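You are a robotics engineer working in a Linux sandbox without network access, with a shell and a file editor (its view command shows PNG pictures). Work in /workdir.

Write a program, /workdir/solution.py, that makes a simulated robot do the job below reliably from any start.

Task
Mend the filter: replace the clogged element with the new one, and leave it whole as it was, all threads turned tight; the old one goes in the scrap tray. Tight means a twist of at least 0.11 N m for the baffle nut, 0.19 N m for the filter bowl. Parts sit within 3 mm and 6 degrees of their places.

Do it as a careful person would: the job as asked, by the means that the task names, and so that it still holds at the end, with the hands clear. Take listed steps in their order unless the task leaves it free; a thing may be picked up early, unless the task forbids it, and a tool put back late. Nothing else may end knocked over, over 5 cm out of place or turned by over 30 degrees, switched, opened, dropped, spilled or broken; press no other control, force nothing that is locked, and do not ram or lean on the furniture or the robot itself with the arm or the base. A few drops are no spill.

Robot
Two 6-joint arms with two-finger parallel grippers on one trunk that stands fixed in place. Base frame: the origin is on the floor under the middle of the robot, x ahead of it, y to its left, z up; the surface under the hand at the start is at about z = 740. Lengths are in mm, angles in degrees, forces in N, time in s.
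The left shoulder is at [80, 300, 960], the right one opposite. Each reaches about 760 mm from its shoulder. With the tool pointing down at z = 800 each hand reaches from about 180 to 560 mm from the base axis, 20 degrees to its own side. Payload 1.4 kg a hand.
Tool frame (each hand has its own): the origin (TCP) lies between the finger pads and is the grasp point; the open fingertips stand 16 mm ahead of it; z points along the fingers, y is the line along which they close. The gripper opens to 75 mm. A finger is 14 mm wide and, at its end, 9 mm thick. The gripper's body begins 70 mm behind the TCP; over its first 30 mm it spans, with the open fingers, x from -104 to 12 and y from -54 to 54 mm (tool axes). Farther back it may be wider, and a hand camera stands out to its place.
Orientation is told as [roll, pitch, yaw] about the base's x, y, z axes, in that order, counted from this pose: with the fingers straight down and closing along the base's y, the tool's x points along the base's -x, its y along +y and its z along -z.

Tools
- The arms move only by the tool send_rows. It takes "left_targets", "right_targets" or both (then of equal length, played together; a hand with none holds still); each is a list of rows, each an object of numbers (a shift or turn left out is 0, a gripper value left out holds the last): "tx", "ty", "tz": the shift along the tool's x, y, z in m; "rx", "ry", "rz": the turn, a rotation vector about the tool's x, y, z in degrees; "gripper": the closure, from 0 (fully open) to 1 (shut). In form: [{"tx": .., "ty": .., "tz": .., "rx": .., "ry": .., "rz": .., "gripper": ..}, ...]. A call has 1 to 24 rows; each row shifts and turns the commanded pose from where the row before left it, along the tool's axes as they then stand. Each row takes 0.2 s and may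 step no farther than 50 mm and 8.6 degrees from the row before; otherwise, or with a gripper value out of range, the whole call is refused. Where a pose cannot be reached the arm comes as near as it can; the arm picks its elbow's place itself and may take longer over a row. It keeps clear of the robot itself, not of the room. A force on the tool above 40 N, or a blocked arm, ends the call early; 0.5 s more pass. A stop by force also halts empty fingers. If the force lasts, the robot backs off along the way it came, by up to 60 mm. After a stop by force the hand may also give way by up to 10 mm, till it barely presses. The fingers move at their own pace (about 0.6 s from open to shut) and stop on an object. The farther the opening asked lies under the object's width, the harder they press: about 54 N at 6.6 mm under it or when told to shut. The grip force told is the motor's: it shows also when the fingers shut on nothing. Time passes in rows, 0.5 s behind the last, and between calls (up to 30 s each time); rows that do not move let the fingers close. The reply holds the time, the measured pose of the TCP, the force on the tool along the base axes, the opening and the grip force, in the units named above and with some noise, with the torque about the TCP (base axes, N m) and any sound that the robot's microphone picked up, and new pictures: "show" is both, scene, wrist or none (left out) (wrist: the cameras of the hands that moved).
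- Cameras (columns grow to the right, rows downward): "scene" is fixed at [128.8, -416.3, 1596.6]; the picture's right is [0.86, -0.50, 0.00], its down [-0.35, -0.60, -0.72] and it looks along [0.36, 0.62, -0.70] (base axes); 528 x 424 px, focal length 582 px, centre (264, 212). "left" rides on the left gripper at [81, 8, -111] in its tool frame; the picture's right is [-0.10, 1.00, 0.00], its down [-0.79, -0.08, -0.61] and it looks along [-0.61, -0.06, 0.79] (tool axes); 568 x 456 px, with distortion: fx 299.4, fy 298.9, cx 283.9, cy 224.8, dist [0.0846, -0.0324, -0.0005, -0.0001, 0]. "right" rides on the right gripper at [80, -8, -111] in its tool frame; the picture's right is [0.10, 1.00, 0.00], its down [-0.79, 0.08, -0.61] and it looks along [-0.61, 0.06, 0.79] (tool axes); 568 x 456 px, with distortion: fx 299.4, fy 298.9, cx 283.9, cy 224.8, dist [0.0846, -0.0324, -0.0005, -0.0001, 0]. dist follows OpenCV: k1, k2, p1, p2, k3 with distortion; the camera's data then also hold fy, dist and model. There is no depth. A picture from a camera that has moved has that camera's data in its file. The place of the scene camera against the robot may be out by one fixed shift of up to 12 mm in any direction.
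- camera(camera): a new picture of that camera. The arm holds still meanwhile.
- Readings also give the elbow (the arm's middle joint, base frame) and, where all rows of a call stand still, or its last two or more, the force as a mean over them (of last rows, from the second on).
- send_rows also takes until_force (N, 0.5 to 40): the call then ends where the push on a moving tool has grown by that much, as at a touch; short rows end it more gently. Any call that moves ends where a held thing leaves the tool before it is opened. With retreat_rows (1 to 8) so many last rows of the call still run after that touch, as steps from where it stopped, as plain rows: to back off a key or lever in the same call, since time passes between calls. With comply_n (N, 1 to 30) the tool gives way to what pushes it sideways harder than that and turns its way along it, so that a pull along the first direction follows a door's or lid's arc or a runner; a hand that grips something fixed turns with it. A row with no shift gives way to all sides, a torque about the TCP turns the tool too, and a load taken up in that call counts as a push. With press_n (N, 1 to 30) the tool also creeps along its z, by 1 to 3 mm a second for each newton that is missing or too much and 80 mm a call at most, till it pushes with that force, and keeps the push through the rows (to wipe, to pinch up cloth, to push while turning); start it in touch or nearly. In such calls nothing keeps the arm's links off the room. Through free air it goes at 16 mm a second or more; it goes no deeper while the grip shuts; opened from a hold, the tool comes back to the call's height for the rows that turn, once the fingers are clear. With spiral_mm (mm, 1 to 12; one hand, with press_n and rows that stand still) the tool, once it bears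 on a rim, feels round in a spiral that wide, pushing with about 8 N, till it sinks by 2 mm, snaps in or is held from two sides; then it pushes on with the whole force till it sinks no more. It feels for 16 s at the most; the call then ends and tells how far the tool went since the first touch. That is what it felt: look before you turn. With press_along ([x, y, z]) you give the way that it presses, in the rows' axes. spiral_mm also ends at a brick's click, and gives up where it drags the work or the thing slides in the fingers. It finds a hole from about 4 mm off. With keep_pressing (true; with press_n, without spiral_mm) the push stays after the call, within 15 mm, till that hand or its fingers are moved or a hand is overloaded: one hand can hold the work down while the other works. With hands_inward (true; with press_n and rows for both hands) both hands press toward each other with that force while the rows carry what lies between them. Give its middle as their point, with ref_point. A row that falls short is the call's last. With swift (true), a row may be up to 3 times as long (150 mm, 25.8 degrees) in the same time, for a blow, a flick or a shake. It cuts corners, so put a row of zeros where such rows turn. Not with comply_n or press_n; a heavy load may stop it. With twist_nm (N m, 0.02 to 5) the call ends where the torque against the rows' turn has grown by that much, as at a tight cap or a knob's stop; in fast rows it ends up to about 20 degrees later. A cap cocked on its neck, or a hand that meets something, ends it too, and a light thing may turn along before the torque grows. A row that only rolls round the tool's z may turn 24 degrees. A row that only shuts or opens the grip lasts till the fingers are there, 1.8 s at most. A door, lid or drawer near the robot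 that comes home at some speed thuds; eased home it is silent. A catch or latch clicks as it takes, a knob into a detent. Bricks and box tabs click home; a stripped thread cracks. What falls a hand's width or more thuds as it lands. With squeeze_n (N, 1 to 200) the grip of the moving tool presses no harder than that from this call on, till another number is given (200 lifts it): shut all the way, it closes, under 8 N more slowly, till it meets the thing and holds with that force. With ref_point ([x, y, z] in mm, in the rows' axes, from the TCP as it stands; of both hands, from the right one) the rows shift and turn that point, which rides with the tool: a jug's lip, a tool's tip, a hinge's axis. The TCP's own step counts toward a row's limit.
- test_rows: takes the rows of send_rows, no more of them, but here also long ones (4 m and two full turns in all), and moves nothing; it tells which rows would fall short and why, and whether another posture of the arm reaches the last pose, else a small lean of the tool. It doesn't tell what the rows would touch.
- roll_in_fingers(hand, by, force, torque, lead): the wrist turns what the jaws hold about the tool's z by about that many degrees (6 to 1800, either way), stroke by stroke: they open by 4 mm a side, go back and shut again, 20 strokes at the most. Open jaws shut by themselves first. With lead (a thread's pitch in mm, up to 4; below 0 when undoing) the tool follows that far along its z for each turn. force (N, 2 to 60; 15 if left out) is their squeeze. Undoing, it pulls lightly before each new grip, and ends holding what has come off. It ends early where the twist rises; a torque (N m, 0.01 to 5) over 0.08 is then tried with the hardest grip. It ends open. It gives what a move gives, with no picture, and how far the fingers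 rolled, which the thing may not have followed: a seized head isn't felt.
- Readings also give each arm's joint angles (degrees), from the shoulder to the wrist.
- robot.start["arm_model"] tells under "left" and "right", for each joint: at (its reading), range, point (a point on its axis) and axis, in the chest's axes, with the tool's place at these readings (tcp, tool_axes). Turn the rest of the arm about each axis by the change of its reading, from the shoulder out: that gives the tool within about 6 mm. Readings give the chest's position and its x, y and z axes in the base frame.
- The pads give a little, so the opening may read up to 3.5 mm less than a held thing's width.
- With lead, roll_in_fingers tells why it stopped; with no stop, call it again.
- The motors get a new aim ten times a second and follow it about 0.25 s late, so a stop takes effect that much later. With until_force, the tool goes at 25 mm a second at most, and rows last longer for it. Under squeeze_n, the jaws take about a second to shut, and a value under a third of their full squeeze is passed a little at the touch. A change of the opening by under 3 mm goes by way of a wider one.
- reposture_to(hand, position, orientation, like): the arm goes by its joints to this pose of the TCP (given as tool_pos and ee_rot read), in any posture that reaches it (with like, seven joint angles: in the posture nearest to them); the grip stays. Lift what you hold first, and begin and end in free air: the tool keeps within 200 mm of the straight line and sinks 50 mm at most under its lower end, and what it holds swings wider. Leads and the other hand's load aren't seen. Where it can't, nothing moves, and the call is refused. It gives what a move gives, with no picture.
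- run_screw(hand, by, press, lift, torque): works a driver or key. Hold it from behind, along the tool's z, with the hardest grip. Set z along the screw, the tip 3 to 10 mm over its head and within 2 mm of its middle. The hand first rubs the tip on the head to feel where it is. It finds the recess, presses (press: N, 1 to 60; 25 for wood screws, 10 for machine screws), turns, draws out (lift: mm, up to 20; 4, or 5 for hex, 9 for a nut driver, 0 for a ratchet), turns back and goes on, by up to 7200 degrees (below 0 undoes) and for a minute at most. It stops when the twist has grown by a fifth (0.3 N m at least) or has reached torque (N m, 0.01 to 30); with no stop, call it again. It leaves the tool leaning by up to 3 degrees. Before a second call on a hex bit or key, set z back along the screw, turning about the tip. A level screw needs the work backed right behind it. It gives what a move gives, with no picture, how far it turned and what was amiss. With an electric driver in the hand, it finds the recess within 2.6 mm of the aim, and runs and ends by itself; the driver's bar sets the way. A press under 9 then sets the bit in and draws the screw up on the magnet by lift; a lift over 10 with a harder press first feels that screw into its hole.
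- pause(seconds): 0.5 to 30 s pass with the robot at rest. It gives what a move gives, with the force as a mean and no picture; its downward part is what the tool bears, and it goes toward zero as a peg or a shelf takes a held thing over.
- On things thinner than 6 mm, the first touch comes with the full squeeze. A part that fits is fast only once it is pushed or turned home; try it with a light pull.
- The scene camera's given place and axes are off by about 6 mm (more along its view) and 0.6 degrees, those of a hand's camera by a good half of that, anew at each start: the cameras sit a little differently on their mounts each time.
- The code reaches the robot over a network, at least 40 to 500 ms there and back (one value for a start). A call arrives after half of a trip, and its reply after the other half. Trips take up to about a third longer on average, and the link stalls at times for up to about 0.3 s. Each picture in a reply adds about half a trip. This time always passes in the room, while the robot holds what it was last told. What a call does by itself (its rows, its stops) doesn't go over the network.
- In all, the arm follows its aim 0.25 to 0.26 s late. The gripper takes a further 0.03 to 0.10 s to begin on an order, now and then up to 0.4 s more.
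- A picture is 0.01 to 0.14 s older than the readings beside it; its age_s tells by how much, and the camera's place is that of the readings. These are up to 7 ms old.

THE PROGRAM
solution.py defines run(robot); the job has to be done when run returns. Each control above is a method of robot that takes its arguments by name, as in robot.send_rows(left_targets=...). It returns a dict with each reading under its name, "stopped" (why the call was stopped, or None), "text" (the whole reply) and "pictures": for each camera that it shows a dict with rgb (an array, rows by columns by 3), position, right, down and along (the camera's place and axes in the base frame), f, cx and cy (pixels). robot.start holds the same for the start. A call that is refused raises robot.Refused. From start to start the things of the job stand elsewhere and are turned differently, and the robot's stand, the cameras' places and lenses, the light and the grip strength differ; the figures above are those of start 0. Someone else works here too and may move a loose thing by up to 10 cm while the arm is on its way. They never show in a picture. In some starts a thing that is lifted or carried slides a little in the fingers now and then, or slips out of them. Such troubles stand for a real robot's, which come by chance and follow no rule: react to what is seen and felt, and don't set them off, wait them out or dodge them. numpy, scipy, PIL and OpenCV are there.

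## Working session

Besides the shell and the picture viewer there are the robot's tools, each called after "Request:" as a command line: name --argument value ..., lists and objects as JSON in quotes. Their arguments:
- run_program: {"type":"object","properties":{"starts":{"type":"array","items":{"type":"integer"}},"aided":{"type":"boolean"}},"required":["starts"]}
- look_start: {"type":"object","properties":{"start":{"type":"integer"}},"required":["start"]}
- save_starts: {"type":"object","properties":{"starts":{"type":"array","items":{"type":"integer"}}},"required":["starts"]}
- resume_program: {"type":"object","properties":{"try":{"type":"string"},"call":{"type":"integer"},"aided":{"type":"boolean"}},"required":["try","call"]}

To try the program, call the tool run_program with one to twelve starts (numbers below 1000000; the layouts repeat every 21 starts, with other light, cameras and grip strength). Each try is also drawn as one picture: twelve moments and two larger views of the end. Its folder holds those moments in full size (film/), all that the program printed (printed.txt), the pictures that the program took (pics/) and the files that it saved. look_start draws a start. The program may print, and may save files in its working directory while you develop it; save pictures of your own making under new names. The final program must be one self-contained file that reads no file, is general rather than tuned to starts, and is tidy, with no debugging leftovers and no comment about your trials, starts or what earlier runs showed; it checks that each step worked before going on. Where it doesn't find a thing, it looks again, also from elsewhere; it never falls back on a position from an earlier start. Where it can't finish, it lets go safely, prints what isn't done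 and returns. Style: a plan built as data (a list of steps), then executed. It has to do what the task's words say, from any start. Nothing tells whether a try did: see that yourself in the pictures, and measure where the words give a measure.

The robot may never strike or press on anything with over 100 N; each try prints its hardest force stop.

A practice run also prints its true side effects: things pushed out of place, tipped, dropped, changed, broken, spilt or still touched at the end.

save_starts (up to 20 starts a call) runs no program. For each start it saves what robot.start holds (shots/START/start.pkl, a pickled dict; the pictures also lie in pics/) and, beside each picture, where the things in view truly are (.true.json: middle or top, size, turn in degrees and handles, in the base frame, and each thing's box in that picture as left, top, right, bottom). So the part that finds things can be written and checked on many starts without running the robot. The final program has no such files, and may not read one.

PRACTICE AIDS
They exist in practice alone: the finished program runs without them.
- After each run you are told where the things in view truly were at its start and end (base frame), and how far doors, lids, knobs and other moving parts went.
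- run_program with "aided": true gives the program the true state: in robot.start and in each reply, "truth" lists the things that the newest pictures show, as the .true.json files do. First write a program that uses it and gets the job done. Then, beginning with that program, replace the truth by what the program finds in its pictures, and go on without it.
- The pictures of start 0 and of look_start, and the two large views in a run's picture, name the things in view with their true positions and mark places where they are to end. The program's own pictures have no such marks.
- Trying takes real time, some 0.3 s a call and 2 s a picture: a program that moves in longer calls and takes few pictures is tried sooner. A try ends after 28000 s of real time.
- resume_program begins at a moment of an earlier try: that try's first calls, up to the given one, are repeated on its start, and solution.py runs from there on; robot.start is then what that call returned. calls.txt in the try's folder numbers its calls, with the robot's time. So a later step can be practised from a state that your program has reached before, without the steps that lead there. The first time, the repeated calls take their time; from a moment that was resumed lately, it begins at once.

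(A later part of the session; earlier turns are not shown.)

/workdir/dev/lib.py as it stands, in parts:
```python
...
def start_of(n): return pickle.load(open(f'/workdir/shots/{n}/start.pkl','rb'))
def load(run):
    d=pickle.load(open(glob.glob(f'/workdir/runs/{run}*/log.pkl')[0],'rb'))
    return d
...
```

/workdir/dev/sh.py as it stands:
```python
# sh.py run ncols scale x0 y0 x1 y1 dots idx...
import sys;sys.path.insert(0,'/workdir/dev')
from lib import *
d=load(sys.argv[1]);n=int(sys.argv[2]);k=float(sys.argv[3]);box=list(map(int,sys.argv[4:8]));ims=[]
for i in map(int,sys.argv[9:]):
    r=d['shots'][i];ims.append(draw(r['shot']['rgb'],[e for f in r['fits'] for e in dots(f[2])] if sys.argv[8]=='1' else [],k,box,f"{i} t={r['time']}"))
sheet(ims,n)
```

```bash
cd /workdir && python3 dev/sh.py 007 3 1.15 0 0 568 456 0 1 2 12 13 14 16 && tail -60 runs/007_start2/printed.txt && cat runs/007_start2/calls.txt | tail -30
```

```text
    twist (np.float64(1.1493015612102975), np.float64(1.054226923175823), array([10.48, -7.76,  0.55,  1.84,  2.56,  1.15]))
  t=249.4 l p=[493.96 118.29 841.08] lead=[ 0.03 -1.66 -1.56  1.86  0.09  0.  ] F=[1.4, -0.1, -6.7] T=[0.0, -0.05, -0.05] w=51.7 g=26.6  
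    rise 0.6883414003991675
  t=250.6 l p=[493.96 118.49 840.48] lead=[ 0.03 -0.   -0.14  0.2   0.03  0.13] F=[1.3, 0.6, -0.3] T=[0.13, 0.14, -0.02] w=51.7 g=26.2  
  t=251.8 l p=[493.96 118.39 840.48] lead=[ 0.02 -0.01 -0.13  0.19  0.03  0.12] F=[-0.5, 0.9, -0.7] T=[-0.04, -0.02, 0.01] w=74.8 g=0.0  
stroke 9
  t=256.3 l p=[498.58 119.16 846.72] lead=[-0.38  1.35 -0.62  0.51 -0.83 -0.87] F=[-2.7, -0.7, -0.3] T=[0.04, -0.03, 0.02] w=74.8 g=0.0  
  t=257.5 l p=[498.29 118.96 846.81] lead=[-0.37  1.36 -0.63  0.47 -0.69 -0.83] F=[-3.8, 0.6, -0.4] T=[0.02, -0.04, 0.04] w=74.8 g=0.1  
  fit#11 locate x=[-0.01  1.22 -1.66  1.13 -0.08 -0.04] share=1.00 n=20 merit=0.82
  TRUTH filter bowl [498.0, 120.0, 850.0] yaw 174.0 tilt 0 [804.0, 896.0]
  t=259.5 l p=[498.29 119.46 845.81] lead=[-0.42  1.48  0.76 -0.61 -0.37 -0.94] F=[-0.6, -0.3, 1.3] T=[0.0, 0.03, 0.07] w=74.8 g=0.1  
  t=260.9 l p=[497.49 119.66 842.41] lead=[-0.48  1.19  0.93 -0.76 -0.19 -0.48] F=[-0.7, 0.1, 0.2] T=[0.01, 0.03, 0.06] w=74.8 g=0.1  
  t=262.3 l p=[497.4  120.86 842.1 ] lead=[-0.41 -0.95  0.83 -0.72 -0.11 -0.31] F=[1.8, -0.1, 0.0] T=[0.04, 0.04, 0.04] w=74.8 g=0.1  
  t=263.7 l p=[497.78 118.66 843.31] lead=[ 0.03 -1.14 -0.37 -0.46 -0.04 -0.44] F=[-1.5, 0.4, -1.0] T=[-0.01, -0.03, 0.01] w=74.8 g=0.1  
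  t=265.1 l p=[498.69 120.16 843.91] lead=[-0.14 -1.24  0.69 -0.41  0.02 -0.26] F=[0.9, -1.0, -1.3] T=[0.05, -0.01, 0.01] w=74.8 g=0.1  
  t=266.5 l p=[498.09 118.76 843.91] lead=[ 0.07 -1.33  0.81 -0.21  0.01 -0.46] F=[1.7, -0.1, -0.2] T=[0.01, -0.04, 0.02] w=74.8 g=0.1  
  t=268.6 l p=[496.49 118.26 843.81] lead=[ 0.02 -1.35  0.84 -0.58  0.21 -0.35] F=[1.7, 0.2, 0.0] T=[-0.11, 0.25, 0.02] w=52.0 g=26.8  
  t=273.3 l p=[494.56 118.39 842.38] lead=[ 0.21  0.87 -0.55 -0.21  1.56  0.61] F=[-3.2, 0.9, -0.5] T=[-0.07, 0.01, -0.02] w=52.0 g=26.1  
    twist (np.float64(0.815456070995271), np.float64(1.0753669504232712), array([ 8.01, -5.83, -0.26,  1.41,  1.85,  0.82]))
  t=275.2 l p=[492.35 119.8  847.17] lead=[-0.03 -1.64 -0.5  -0.18 -0.2  -0.16] F=[-1.1, 0.3, -2.2] T=[0.01, -0.02, -0.02] w=52.0 g=26.4  
    rise 4.790505717420615
  t=276.4 l p=[492.45 119.8  847.37] lead=[-0.02 -1.65 -0.45 -0.23 -0.2  -0.15] F=[-0.8, 0.2, -2.4] T=[0.0, -0.01, 0.04] w=52.0 g=25.8  
  fit#12 locate x=[ 1.93  0.13 -1.03  0.25 -1.18  0.21] share=1.00 n=51 merit=0.93
  TRUTH filter bowl [496.0, 121.0, 855.0] yaw -76.0 tilt 1 [808.0, 901.0]
  t=278.8 l p=[494.78 120.93 853.54] lead=[-0.28 -1.87 -0.55 -0.18 -0.38 -0.51] F=[-0.1, 0.6, -1.9] T=[0.03, -0.03, 0.02] w=52.0 g=26.5  
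  t=280.2 l p=[495.37 120.03 855.84] lead=[-0.26 -2.4   0.89 -1.2   0.54 -0.25] F=[1.9, -1.6, -1.3] T=[-0.02, 0.03, 0.0] w=52.0 g=26.3  
  t=281.7 l p=[497.17 120.14 861.57] lead=[-0.25 -2.21  1.2  -1.89  0.33 -0.14] F=[1.5, -0.4, -0.4] T=[0.02, 0.04, 0.0] w=52.0 g=26.3  
  t=283.1 l p=[498.86 118.13 860.09] lead=[-0.25  0.83  1.32 -1.71  0.59 -0.07] F=[0.9, -1.2, -0.8] T=[0.04, 0.02, 0.02] w=52.0 g=26.5  
  t=284.5 l p=[496.27 120.43 859.06] lead=[-0.28  0.81  1.44 -0.17  0.62 -0.1 ] F=[0.6, 0.0, -0.7] T=[-0.01, -0.02, -0.03] w=52.0 g=25.9  
  t=285.9 l p=[495.67 120.53 858.75] lead=[-0.15  0.41  1.49 -1.07  0.35 -0.42] F=[0.5, -0.5, -0.8] T=[0.0, -0.01, 0.02] w=52.0 g=25.8  
  t=287.3 l p=[495.67 120.33 857.96] lead=[-0.27  0.26  1.24 -1.33  0.53 -0.19] F=[0.9, 0.2, 0.2] T=[-0.02, 0.02, -0.02] w=52.0 g=26.3  
  t=288.5 l p=[495.27 120.63 857.25] lead=[-0.24  0.21  1.2  -1.37  0.56 -0.22] F=[0.1, -1.6, -0.7] T=[-0.05, 0.05, 0.0] w=52.0 g=26.5  
  fit#13 locate x=[ 0.03 -1.34  0.33 -0.15  0.06 -0.1 ] share=1.00 n=46 merit=0.90
  TRUTH filter bowl [496.0, 120.0, 866.0] yaw -76.0 tilt 1 [820.0, 912.0]
  TRUTH baffle nut [498.0, 120.0, 842.0] yaw -90.0 tilt 0 [836.0, 849.0]
  t=291.0 l p=[497.91 118.98 870.77] lead=[-0.31 -2.07  0.23 -0.22  0.94 -0.47] F=[0.3, -0.3, -3.0] T=[-0.05, -0.02, 0.05] w=52.0 g=26.1  
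  t=292.4 l p=[498.11 118.28 877.09] lead=[-0.23 -1.98  1.14 -0.98  1.15 -0.24] F=[1.9, -1.3, 0.1] T=[-0.01, 0.06, 0.02] w=52.0 g=26.0  
  t=293.9 l p=[496.6  119.89 873.79] lead=[-0.27  0.69  1.3  -1.46  1.27 -0.17] F=[-0.6, 0.4, -0.2] T=[-0.03, 0.06, -0.02] w=52.0 g=26.8  
  t=295.3 l p=[497.91 120.08 873.99] lead=[-0.31 -0.77  1.29 -1.49  1.14 -0.13] F=[1.3, -1.4, -0.6] T=[-0.01, 0.02, 0.0] w=52.0 g=26.5  
  t=296.5 l p=[497.91 120.19 873.88] lead=[-0.32 -0.85  1.4  -1.61  1.08 -0.17] F=[1.1, -0.6, -0.2] T=[0.0, 0.02, -0.01] w=52.0 g=25.7  
  fit#14 locate x=[-0.29 -0.46  0.12 -0.13  0.08 -0.06] share=1.00 n=32 merit=0.93
  TRUTH filter bowl [499.0, 120.0, 882.0] yaw -76.0 tilt 1 [836.0, 929.0]
  TRUTH baffle nut [498.0, 120.0, 842.0] yaw -90.0 tilt 0 [836.0, 849.0]
  t=298.7 l p=[497.93 119.22 888.39] lead=[-0.28 -1.88  0.48 -0.62 -0.07 -0.56] F=[-1.0, -0.6, -1.7] T=[0.0, -0.06, 0.0] w=52.0 g=25.7  
  t=300.1 l p=[498.53 120.02 889.  ] lead=[-0.23 -2.36  1.41 -1.36  0.55 -0.22] F=[3.0, -1.6, -0.6] T=[0.03, 0.0, 0.02] w=52.0 g=26.4  
  t=301.3 l p=[498.63 120.12 889.1 ] lead=[-0.19 -2.27  1.29 -1.21  0.62 -0.14] F=[3.2, -1.9, -1.2] T=[0.03, 0.06, 0.0] w=52.0 g=26.5  
  fit#15 locate x=[-0.26 -0.03 -0.09  0.04  0.06 -0.01] share=1.00 n=19 merit=0.96
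  TRUTH filter bowl [499.0, 120.0, 897.0] yaw -76.0 tilt 1 [851.0, 944.0]
  TRUTH baffle nut [498.0, 120.0, 842.0] yaw -90.0 tilt 0 [836.0, 849.0]
  t=303.5 l p=[496.44 118.51 899.98] lead=[ 0.07 -2.06  0.05 -0.33  0.61  0.02] F=[-1.1, -0.7, -1.7] T=[-0.03, -0.02, -0.03] w=52.0 g=25.7  
  t=304.9 l p=[498.15 119.81 908.3 ] lead=[-0.18 -1.96  1.38 -1.32  0.68  0.01] F=[1.7, -2.3, -0.4] T=[0.0, 0.04, -0.02] w=52.0 g=26.5  
  t=306.3 l p=[497.04 119.31 902.79] lead=[-0.22  0.3   1.97 -2.03  0.72  0.01] F=[0.1, 0.9, -0.2] T=[0.0, 0.02, -0.06] w=52.0 g=26.2  
  t=307.8 l p=[497.44 120.12 899.19] lead=[-0.21 -1.15  1.57 -1.62  0.37  0.01] F=[1.7, -0.9, 0.2] T=[-0.03, 0.05, -0.04] w=52.0 g=26.1  
  t=309.2 l p=[497.03 120.62 901.49] lead=[-0.05 -1.57 -0.34 -0.    0.27  0.06] F=[-0.5, -0.2, -2.2] T=[0.0, -0.01, -0.01] w=52.0 g=26.3  
  t=310.6 l p=[496.44 119.41 901.89] lead=[ 0.06 -1.91  0.74 -0.85  0.52 -0.05] F=[0.9, -1.1, -0.8] T=[0.01, -0.01, 0.0] w=52.0 g=25.7  
  t=311.9 l p=[496.74 120.62 901.89] lead=[-0.18 -2.23  0.88 -1.29  0.24 -0.08] F=[1.8, -1.4, -0.3] T=[0.03, 0.03, -0.03] w=52.0 g=25.6  
  t=313.1 l p=[496.75 120.62 901.99] lead=[-0.18 -2.23  0.9  -1.31  0.24 -0.08] F=[2.0, -3.0, -1.3] T=[0.05, 0.06, -0.03] w=52.0 g=26.5  
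  fit#16 locate x=[-0.15  0.15 -0.08  0.07  0.1  -0.05] share=1.00 n=12 merit=0.91
  TRUTH filter bowl [498.0, 121.0, 910.0] yaw -76.0 tilt 1 [863.0, 956.0]
  TRUTH baffle nut [498.0, 120.0, 842.0] yaw -90.0 tilt 0 [836.0, 849.0]
152 276.4 s send_rows
153 276.9 s camera
154 278.8 s send_rows
155 280.2 s send_rows
156 281.7 s send_rows
157 283.1 s send_rows
158 284.5 s send_rows
159 285.9 s send_rows
160 287.3 s send_rows
161 288.5 s send_rows
162 288.9 s camera
163 291.0 s send_rows
164 292.4 s send_rows
165 293.9 s send_rows
166 295.3 s send_rows
167 296.5 s send_rows
168 296.8 s camera
169 298.7 s send_rows
170 300.1 s send_rows
171 301.3 s send_rows
172 301.6 s camera
173 303.5 s send_rows
174 304.9 s send_rows
175 306.3 s send_rows
176 307.8 s send_rows
177 309.2 s send_rows
178 310.6 s send_rows
179 311.9 s send_rows
180 313.1 s send_rows
181 313.4 s camera
```

View /workdir/dev/z.png

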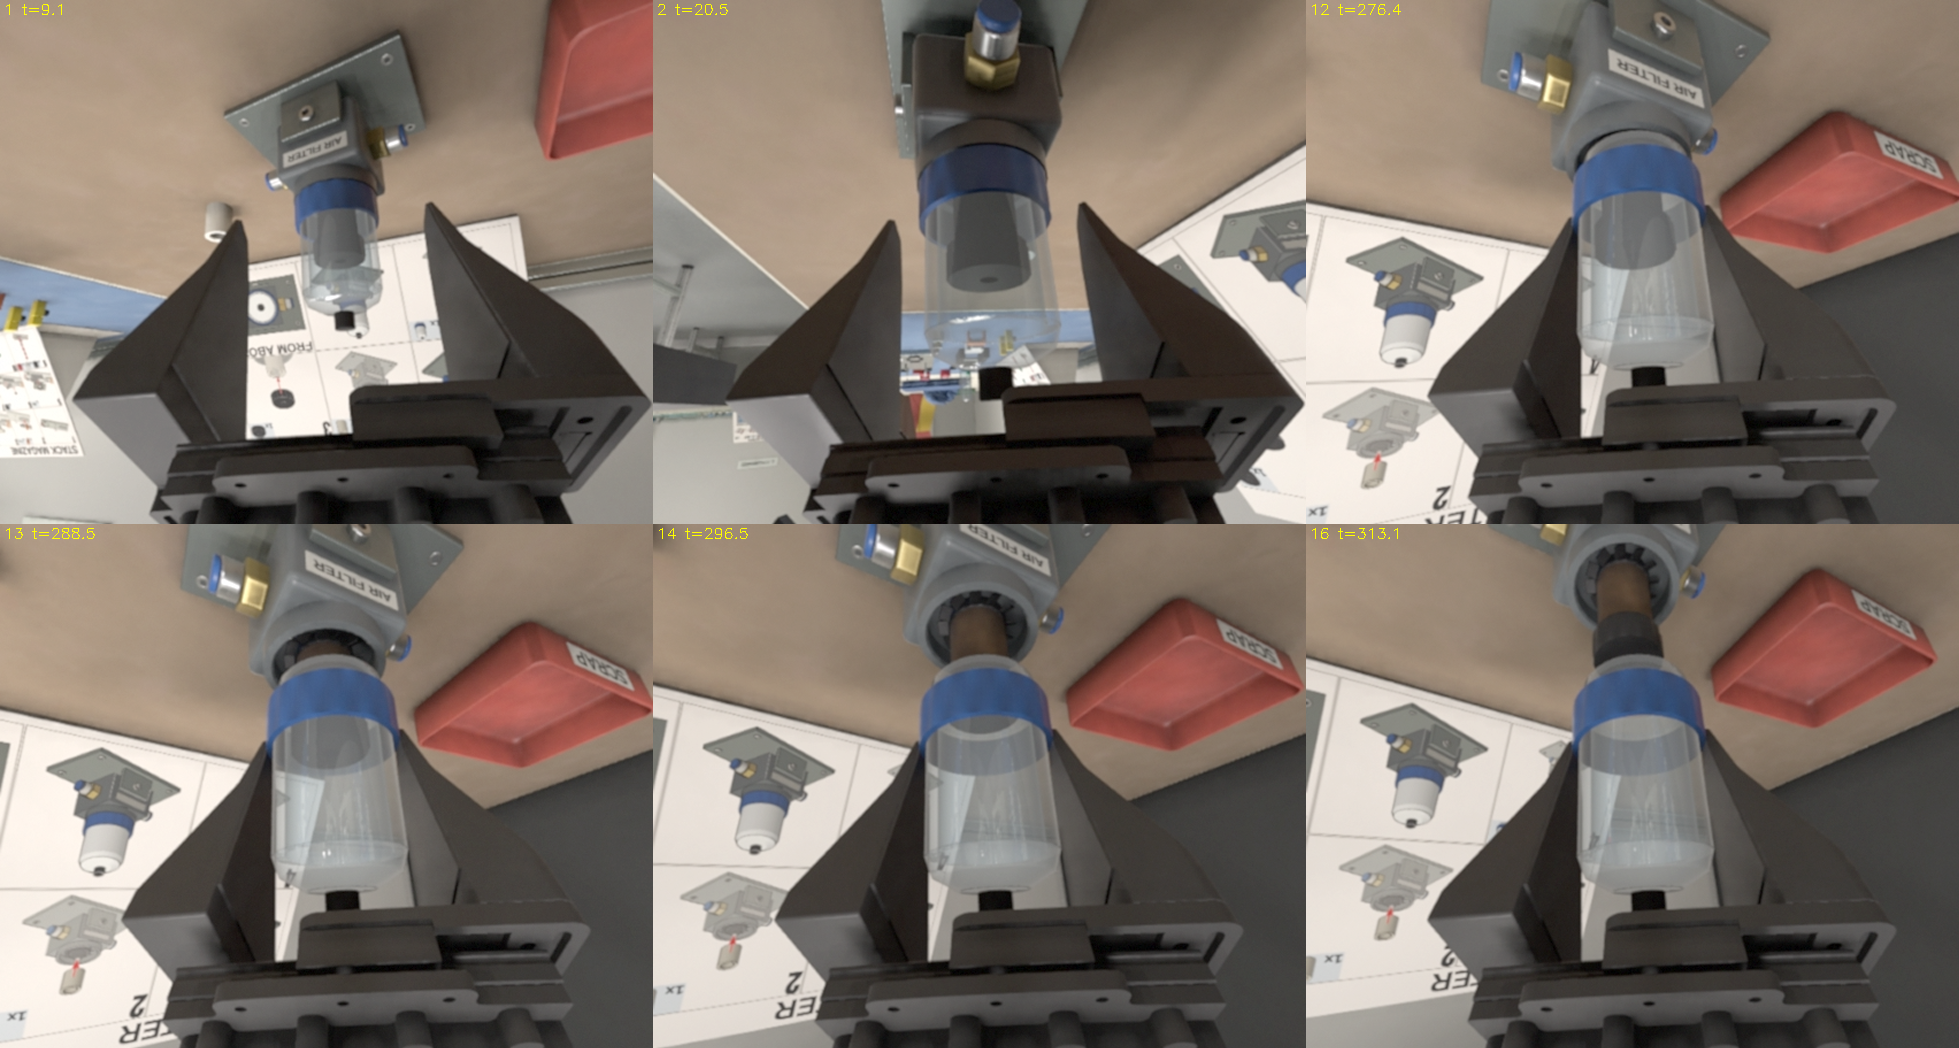

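```bash
cd /workdir && python3 dev/sh.py 007 3 4 200 0 360 200 0 12 13 14 15 16 2 && python3 - <<'E'
import sys;sys.path.insert(0,'dev')
from lib import *
d=load('007')
for t in d['shots'][-1]['truth']: print(t)
print(d['log'][-1]['reply']['text'])
print(d['log'][-1]['reply'].keys())
s=start_of(2);print(s.keys());print(s['arm_model']['left'])
E
ls runs/007_start2 runs/007_start2/film
```

```text
{'name': 'element', 'centre': [556.0, -30.0, 756.0], 'size': [25.0, 25.0, 32.0], 'yaw': -156.0, 'tilt': 0, 'foot_top_z': [740.0, 772.0]}
{'name': 'baffle nut', 'centre': [498.0, 120.0, 842.0], 'size': [32.0, 32.0, 13.0], 'yaw': -90.0, 'tilt': 0, 'foot_top_z': [836.0, 849.0]}
{'name': 'filter bowl', 'centre': [498.0, 121.0, 910.0], 'size': [53.0, 53.0, 92.0], 'yaw': -76.0, 'tilt': 1, 'foot_top_z': [863.0, 956.0]}
{'name': 'clogged element', 'centre': [498.0, 120.0, 820.0], 'size': [25.0, 25.0, 32.0], 'yaw': -90.0, 'tilt': 0, 'foot_top_z': [804.0, 836.0]}
{'name': 'scrap tray', 'top': [528.0, 320.0, 744.0], 'size': [134.0, 104.0], 'yaw': -90.0}
{'name': 'scrap tray', 'centre': [528.0, 320.0, 757.0], 'size': [140.0, 110.0, 35.0], 'yaw': -90.0, 'tilt': 0, 'foot_top_z': [740.0, 775.0]}
{'name': 'feed cylinder', 'centre': [498.0, -533.0, 754.0], 'size': [115.0, 22.0, 29.0], 'yaw': -90.0, 'tilt': 0, 'foot_top_z': [740.0, 769.0]}
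{'name': 'leaflet', 'centre': [805.0, 26.0, 873.0], 'size': [420.0, 193.0, 265.0], 'yaw': -97.0, 'tilt': 0, 'foot_top_z': [740.0, 1005.0]}
{'name': 'pusher', 'centre': [588.0, -597.0, 752.0], 'size': [71.0, 41.0, 24.0], 'yaw': -90.0, 'tilt': 0, 'foot_top_z': [740.0, 764.0]}
time: 313.1
left_tool_pos: [497.7, 124.7, 899.0]
left_ee_rot: [1.9, -27.6, 30.3]
left_force: [2.0, -3.0, -1.3]
left_mean force: [1.94, -1.45, -0.56]
left_ft_torque: [0.05, 0.06, -0.03]
left_width: 52.0
left_grasp_force: 26.5
left_joint angles: [26.0, 38.5, 0.0, 71.6, 55.3, 113.8, 53.7]
left_elbow: [227.5, 220.6, 1169.0]
right_tool_pos: [397.1, -302.2, 883.9]
right_ee_rot: [0.1, -0.3, 0.3]
right_force: [-1.1, 0.3, 0.4]
right_mean force: [0.06, 0.03, -0.15]
right_ft_torque: [-0.03, 0.0, -0.01]
right_width: 74.9
right_grasp_force: 0.0
right_joint angles: [-0.3, 26.6, 0.0, 93.7, 59.4, 89.9, -0.6]
right_elbow: [198.0, -300.8, 1193.6]
left joints allow a turn about the tool's z of: [180.0, -60.0]
chest position: [-0.0, 0.2, 959.8]
chest axes: [[1.0, 0.0, 0.0], [0.0, 1.0, 0.0], [0.0, 0.0, 1.0]]
dict_keys(['stopped', 'text', 'time', 'left_tool_pos', 'left_ee_rot', 'left_force', 'left_mean force', 'left_ft_torque', 'left_width', 'left_grasp_force', 'left_joint angles', 'left_elbow', 'right_tool_pos', 'right_ee_rot', 'right_force', 'right_mean force', 'right_ft_torque', 'right_width', 'right_grasp_force', 'right_joint angles', 'right_elbow', "left joints allow a turn about the tool's z of", 'chest position', 'chest axes', 'truth'])
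dict_keys(['stopped', 'text', 'time', 'left_tool_pos', 'left_ee_rot', 'left_force', 'left_ft_torque', 'left_width', 'left_grasp_force', 'left_joint angles', 'left_elbow', 'right_tool_pos', 'right_ee_rot', 'right_force', 'right_ft_torque', 'right_width', 'right_grasp_force', 'right_joint angles', 'right_elbow', 'chest position', 'chest axes', 'pictures', 'arm_model'])
{'at': [-0.13, 26.54, 0.0, 93.71, 59.33, 90.08, -0.63], 'range': [[-148.0, 173.0], [-88.0, 118.0], [0.0, 0.0], [2.0, 175.0], [-88.0, 88.0], [2.0, 178.0], [-118.0, 118.0]], 'point': [[60.0, 300.0, -40.9], [80.0, 300.0, 0.0], [80.0, 300.0, 0.0], [197.9, 300.3, 236.2], [439.8, 300.8, 164.6], [479.8, 301.0, 90.9], [440.6, 300.9, 55.3]], 'axis': [[0.0, 0.0, -1.0], [-0.0023, 1.0, 0.0], [0.0, 0.0, 0.0], [-0.0023, 1.0, 0.0], [-0.0023, 1.0, 0.0], [1.0, 0.0023, 0.0073], [-0.0073, -0.0015, 1.0]], 'slides': [False, False, False, False, False, False, False], 'tcp': [397.6, 301.5, -76.0], 'tool_axes': [[-0.9999, 0.0086, -0.0073], [0.0086, 1.0, 0.0016], [0.0073, 0.0015, -1.0]]}
runs/007_start2:
calls.txt
film
film.png
log.pkl
pics
printed.txt
solution.py

runs/007_start2/film:
00_0s.png
01_19s.png
02_39s.png
03_67s.png
04_87s.png
05_106s.png
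06_132s.png
07_157s.png
08_186s.png
09_235s.png
10_279s.png
11_314s.png
```

View /workdir/dev/z.png

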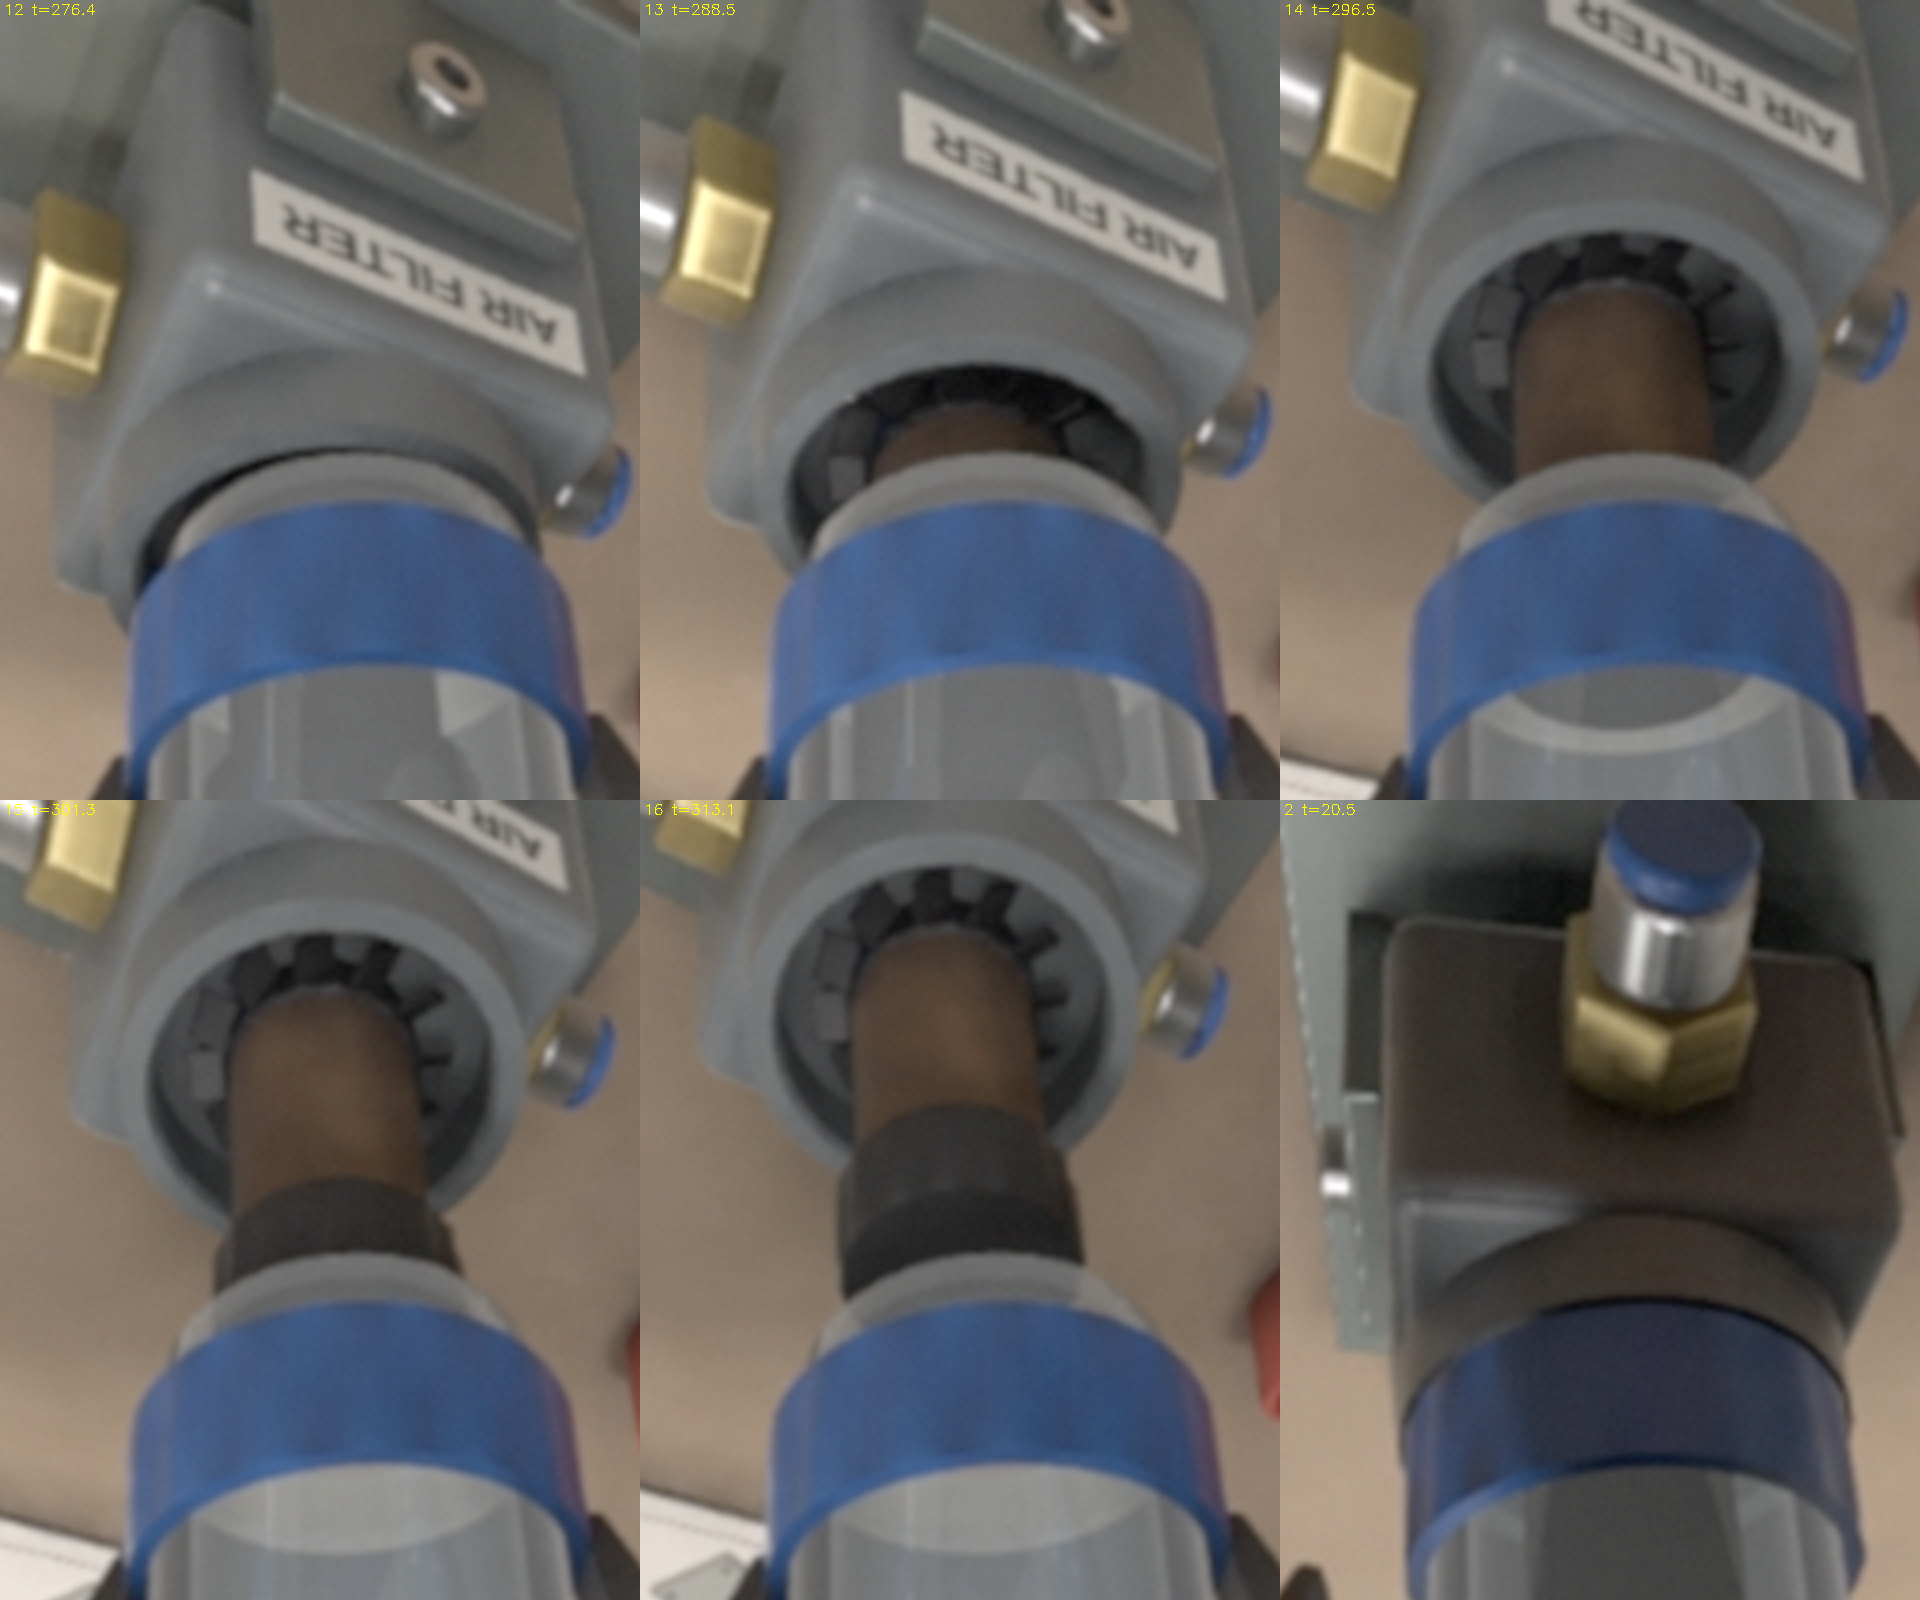

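```bash
cd /workdir && python3 - <<'E'
import sys;sys.path.insert(0,'dev')
from lib import *
for run in ('006','007'):
    d=load(run);L=d['log']
    print(run,len(L))
    for i in range(1,len(L)):
        a,b=L[i-1],L[i]
        if b['reply'][b['side']+'_width']<70 and not (run=='007' and b['reply']['time']>276): continue
        if run=='007' and 60<b['reply']['time']<225: continue
        dq=b['q']-a['q'];lead=b['aim']-b['q']
        print(f"{b['reply']['time']:6.1f} w={b['reply'][b['side']+'_width']:4.0f} q={np.round(b['q'],0)} ",' '.join(f"{x:6.2f}|{y:5.2f}" if abs(x)>0.04 else f"     .|{y:5.2f}" for x,y in zip(dq,lead)))
E
```

```text
006 47
   4.2 w=  75 q=[23. 21. 90. 59. 90. -0.]   22.78|-0.05  -3.44| 0.04   4.65|-0.82 -10.71|-0.84  -0.23| 0.82   0.49| 0.23
   5.4 w=  75 q=[23. 21. 90. 59. 90. -0.]       .|-0.03   0.04|-0.01  -0.06|-0.76      .|-0.86      .| 0.82      .| 0.24
   7.9 w=  75 q=[ 22.  17. 114.  20.  90.   0.]   -0.48|-0.11  -4.03|-1.38  23.50| 0.61 -39.27|-0.83  -0.05| 0.56   0.21| 0.37
   9.1 w=  75 q=[ 22.  17. 114.  20.  90.   0.]       .|-0.11      .|-1.37      .| 0.61  -0.19|-0.64      .| 0.56      .| 0.36
  11.5 w=  75 q=[ 22.  27. 107.  18.  89.  -2.]   -0.61|-0.25   9.68| 1.12  -6.90|-1.63  -1.26|-0.35  -1.15|-0.79  -1.78|-0.62
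  12.9 w=  75 q=[ 22.  27. 106.  18.  89.  -2.]    0.04|-0.17  -0.04| 0.60  -1.20|-1.26  -0.06| 0.72      .|-0.92  -0.20|-0.59
  14.3 w=  75 q=[ 22.  27. 106.  19.  88.  -2.]    0.07|-0.16      .| 0.85   0.43| 0.50   0.20| 0.83  -0.39|-0.65      .|-0.26
  15.7 w=  75 q=[ 22.  27. 106.  19.  89.  -2.]       .|-0.24   0.05| 0.88  -0.06|-0.56   0.10| 0.84   0.23| 0.52   0.05|-0.19
  16.9 w=  75 q=[ 22.  27. 106.  19.  89.  -2.]       .|-0.24      .| 0.88      .|-0.56      .| 0.84      .| 0.52      .|-0.19
  19.3 w=  75 q=[22. 34. 94. 23. 88. -2.]    0.26|-0.02   7.28| 1.57 -11.63|-1.43   4.25| 0.94  -0.08| 0.22   0.05|-0.18
  20.7 w=  75 q=[22. 35. 94. 24. 88. -2.]   -0.23|-0.18   0.56| 1.47  -0.86|-1.20   0.70| 0.58      .| 0.60      .|-0.05
  21.9 w=  75 q=[22. 35. 93. 24. 88. -2.]       .|-0.17   0.09| 1.38  -0.18|-1.02   0.19| 0.39      .| 0.59      .|-0.05
  23.9 w=  75 q=[22. 35. 93. 24. 88. -2.]    0.14|-0.14  -0.06| 0.06   0.08|-0.08  -0.12| 0.12      .|-0.01      .|-0.04
007 164
   4.2 w=  75 q=[23. 21. 90. 59. 90. -0.]   22.78|-0.05  -3.44| 0.04   4.65|-0.82 -10.71|-0.84  -0.23| 0.82   0.49| 0.23
   5.4 w=  75 q=[23. 21. 90. 59. 90. -0.]       .|-0.03   0.04|-0.01  -0.06|-0.76      .|-0.86      .| 0.82      .| 0.24
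   7.9 w=  75 q=[ 22.  17. 114.  20.  90.   0.]   -0.48|-0.11  -4.03|-1.38  23.50| 0.61 -39.27|-0.83  -0.05| 0.56   0.21| 0.37
   9.1 w=  75 q=[ 22.  17. 114.  20.  90.   0.]       .|-0.11      .|-1.37      .| 0.61  -0.19|-0.64      .| 0.56      .| 0.36
  11.9 w=  75 q=[22. 35. 95. 21. 89. -1.]   -0.31|-0.49  17.79| 1.44 -18.56|-1.68   1.68| 1.18  -0.92|-0.99  -1.50|-0.85
  13.3 w=  75 q=[21. 35. 94. 22. 88. -2.]   -0.38|-0.31   0.40| 1.39  -1.40|-1.17   0.92| 0.84  -0.62|-0.65  -0.77|-0.48
  14.7 w=  75 q=[22. 35. 94. 22. 88. -2.]    0.31| 0.06  -0.10|-0.73   0.66| 0.42  -0.06|-0.70   0.22| 0.60      .| 0.69
  16.2 w=  75 q=[22. 35. 94. 22. 89. -2.]   -0.15|-0.18   0.08| 0.73  -0.08|-0.63  -0.41|-0.56   0.14| 0.57   0.49| 0.57
  19.3 w=  75 q=[ 17.  43.  80.  43.  64. -58.]   -4.34|-0.30   7.41| 1.41 -14.13|-1.57  20.99| 1.40 -24.52|-0.84 -55.96|-0.88
  20.5 w=  75 q=[ 17.  43.  80.  43.  64. -58.]       .|-0.30   0.10| 1.31  -0.20|-1.36   0.30| 1.10      .|-0.85  -0.17|-0.72
  22.7 w=  75 q=[ 17.  43.  80.  44.  64. -58.]       .|-0.19   0.07| 1.45  -0.54|-1.38   0.64| 0.95  -0.09|-0.90  -0.39|-0.59
  24.2 w=  75 q=[ 17.  43.  79.  44.  64. -58.]   -0.09|-0.16   0.50| 1.10  -0.23|-0.46      .|-0.56  -0.27|-0.69      .|-0.27
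  25.6 w=  75 q=[ 17.  43.  79.  44.  64. -58.]       .|-0.09  -0.08|-1.05   0.06| 0.71      .|-0.68   0.14| 0.56      .| 0.43
  27.0 w=  75 q=[ 17.  43.  80.  43.  64. -58.]    0.08|-0.13  -0.13|-1.19   0.57| 0.29  -0.42|-0.39   0.10| 0.53   0.06| 0.15
  28.4 w=  75 q=[ 17.  43.  80.  43.  64. -58.]   -0.12|-0.14   0.07|-1.41  -0.13|-0.85   0.10| 0.61  -0.14| 0.41      .| 0.12
  29.8 w=  75 q=[ 17.  43.  80.  43.  64. -58.]    0.27|-0.01  -0.09|-1.54   0.04|-1.17   0.07| 0.72   0.10| 0.50   0.05| 0.01
  56.5 w=  75 q=[ 26.  42.  82.  41. 113.  53.]       .| 0.03      .|-0.00      .|-0.14      .| 0.20      .| 0.03      .| 0.13
 226.3 w=  75 q=[ 26.  41.  81.  42. 113.  53.]       .|-0.01      .|-0.13  -0.05| 0.01      .| 0.11      .|-0.00      .|-0.01
 230.8 w=  75 q=[ 17.  42.  79.  45.  64. -58.]   -9.10|-0.32   1.17| 1.18  -2.58|-0.52   2.41| 0.53 -49.60|-0.57 -111.20|-0.87
 231.9 w=  75 q=[ 17.  42.  79.  44.  64. -58.]       .|-0.30  -0.06| 1.24   0.13|-0.64  -0.11| 0.64  -0.08|-0.48  -0.18|-0.69
 233.8 w=  75 q=[ 17.  42.  79.  44.  64. -58.]       .|-0.18      .| 1.35   0.05| 0.67      .| 0.30   0.07| 0.64  -0.27|-0.67
 235.3 w=  75 q=[ 17.  43.  79.  45.  64. -58.]       .|-0.24   0.41| 1.05  -0.04| 0.82   0.23|-0.08      .| 0.77      .|-0.34
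 236.7 w=  75 q=[ 17.  43.  79.  45.  64. -58.]       .|-0.32  -0.11|-0.96   0.14| 0.83  -0.07|-0.56   0.25| 0.66   0.14|-0.31
 238.1 w=  75 q=[ 17.  43.  79.  45.  64. -58.]       .|-0.36      .|-1.14      .| 0.43      .|-0.69  -0.09|-0.51      .|-0.13
 239.6 w=  75 q=[ 17.  43.  79.  45.  64. -58.]   -0.06|-0.34   0.06|-1.38  -0.13| 0.34   0.10|-0.91      .|-0.24  -0.07| 0.00
 241.0 w=  75 q=[ 17.  43.  79.  45.  64. -58.]       .|-0.20  -0.09|-1.53   0.13| 0.58  -0.15|-0.98   0.06|-0.18   0.07|-0.07
 251.8 w=  75 q=[ 26.  41.  81.  42. 113.  53.]       .| 0.02      .|-0.01      .|-0.13      .| 0.19      .| 0.03      .| 0.12
 256.3 w=  75 q=[ 17.  42.  79.  45.  64. -58.]   -8.93|-0.38   0.92| 1.35  -2.83|-0.62   2.91| 0.51 -48.93|-0.83 -110.63|-0.87
 257.5 w=  75 q=[ 17.  42.  79.  45.  64. -58.]       .|-0.37      .| 1.36      .|-0.63   0.04| 0.47  -0.14|-0.69      .|-0.83
 259.5 w=  75 q=[ 17.  42.  79.  45.  64. -58.]       .|-0.42   0.14| 1.48      .| 0.76   0.07|-0.61      .|-0.37  -0.28|-0.94
 260.9 w=  75 q=[ 17.  43.  79.  45.  64. -58.]       .|-0.48   0.42| 1.19      .| 0.93  -0.04|-0.76      .|-0.19      .|-0.48
 262.3 w=  75 q=[ 17.  43.  79.  45.  64. -58.]   -0.13|-0.41  -0.12|-0.95   0.28| 0.83  -0.19|-0.72      .|-0.11   0.07|-0.31
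 263.7 w=  75 q=[ 17.  43.  79.  45.  64. -58.]    0.24| 0.03      .|-1.14  -0.29|-0.37   0.10|-0.46      .|-0.04  -0.07|-0.44
 265.1 w=  75 q=[ 17.  43.  79.  45.  64. -58.]   -0.22|-0.14  -0.10|-1.24   0.06| 0.69  -0.10|-0.41      .| 0.02   0.04|-0.26
 266.5 w=  75 q=[ 17.  43.  79.  45.  64. -58.]    0.18| 0.07      .|-1.33      .| 0.81      .|-0.21      .| 0.01      .|-0.46
 276.4 w=  52 q=[ 26.  41.  80.  45. 114.  54.]       .|-0.02      .|-1.65  -0.06|-0.45   0.05|-0.23      .|-0.20      .|-0.15
 278.8 w=  52 q=[ 26.  41.  78.  47. 113.  54.]   -0.25|-0.28  -0.12|-1.87  -1.59|-0.55   2.11|-0.18  -0.34|-0.38  -0.08|-0.51
 280.2 w=  52 q=[ 26.  41.  78.  47. 113.  54.]    0.12|-0.26  -0.23|-2.40  -0.08| 0.89      .|-1.20   0.15| 0.54      .|-0.25
 281.7 w=  52 q=[ 26.  40.  78.  47. 113.  54.]   -0.13|-0.25  -0.73|-2.21      .| 1.20  -0.09|-1.89  -0.06| 0.33      .|-0.14
 283.1 w=  52 q=[ 26.  40.  78.  46. 113.  54.]    0.13|-0.25   0.14| 0.83   0.20| 1.32  -0.87|-1.71      .| 0.59      .|-0.07
 284.5 w=  52 q=[ 26.  40.  78.  47. 113.  54.]   -0.09|-0.28   0.07| 0.81      .| 1.44   0.77|-0.17   0.08| 0.62   0.07|-0.10
 285.9 w=  52 q=[ 26.  40.  78.  47. 113.  54.]       .|-0.15      .| 0.41   0.06| 1.49   0.06|-1.07  -0.04| 0.35      .|-0.42
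 287.3 w=  52 q=[ 26.  40.  79.  46. 113.  54.]       .|-0.27  -0.06| 0.26   0.31| 1.24  -0.39|-1.33      .| 0.53      .|-0.19
 288.5 w=  52 q=[ 26.  40.  79.  46. 113.  54.]       .|-0.24   0.06| 0.21   0.04| 1.20   0.04|-1.37      .| 0.56      .|-0.22
 291.0 w=  52 q=[ 26.  40.  76.  50. 113.  54.]   -0.11|-0.31      .|-2.07  -3.10| 0.23   3.26|-0.22      .| 0.94  -0.12|-0.47
 292.4 w=  52 q=[ 26.  39.  76.  49. 113.  54.]    0.07|-0.23  -1.05|-1.98   0.44| 1.14  -0.26|-0.98      .| 1.15      .|-0.24
 293.9 w=  52 q=[ 26.  39.  77.  49. 114.  54.]   -0.06|-0.27   0.16| 0.69   0.43| 1.30  -0.09|-1.46   0.09| 1.27   0.05|-0.17
 295.3 w=  52 q=[ 26.  39.  77.  49. 114.  54.]       .|-0.31  -0.08|-0.77   0.17| 1.29  -0.44|-1.49   0.25| 1.14   0.04|-0.13
 296.5 w=  52 q=[ 26.  39.  77.  49. 114.  54.]       .|-0.32   0.08|-0.85  -0.11| 1.40   0.12|-1.61   0.06| 1.08   0.04|-0.17
 298.7 w=  52 q=[ 26.  40.  73.  53. 114.  54.]       .|-0.28      .|-1.88  -3.47| 0.48   4.02|-0.62  -0.10|-0.07  -0.04|-0.56
 300.1 w=  52 q=[ 26.  39.  74.  52. 114.  54.]   -0.11|-0.23  -0.31|-2.36   0.43| 1.41  -0.47|-1.36      .| 0.55  -0.06|-0.22
 301.3 w=  52 q=[ 26.  39.  74.  52. 114.  54.]       .|-0.19  -0.08|-2.27   0.12| 1.29  -0.15|-1.21  -0.07| 0.62  -0.07|-0.14
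 303.5 w=  52 q=[ 26.  39.  71.  56. 114.  54.]    0.30| 0.07   0.05|-2.06  -2.69| 0.05   3.43|-0.33   0.04| 0.61   0.13| 0.02
 304.9 w=  52 q=[ 26.  38.  71.  56. 114.  54.]   -0.23|-0.18  -1.07|-1.96      .| 1.38      .|-1.32      .| 0.68      .| 0.01
 306.3 w=  52 q=[ 26.  39.  71.  55. 114.  54.]    0.13|-0.22   0.57| 0.30   0.23| 1.97  -0.20|-2.03   0.04| 0.72      .| 0.01
 307.8 w=  52 q=[ 26.  39.  72.  54. 114.  54.]   -0.11|-0.21  -0.09|-1.15   0.99| 1.57  -1.11|-1.62      .| 0.37      .| 0.01
 309.2 w=  52 q=[ 26.  39.  72.  55. 114.  54.]   -0.06|-0.05      .|-1.57  -0.63|-0.34   0.83|-0.00  -0.08| 0.27  -0.05| 0.06
 310.6 w=  52 q=[ 26.  39.  72.  55. 114.  54.]    0.20| 0.06  -0.07|-1.91   0.04| 0.74      .|-0.85   0.10| 0.52   0.08|-0.05
 311.9 w=  52 q=[ 26.  39.  72.  55. 114.  54.]   -0.15|-0.18      .|-2.23   0.04| 0.88      .|-1.29      .| 0.24   0.06|-0.08
 313.1 w=  52 q=[ 26.  39.  72.  55. 114.  54.]       .|-0.18      .|-2.23      .| 0.90      .|-1.31      .| 0.24      .|-0.08
```

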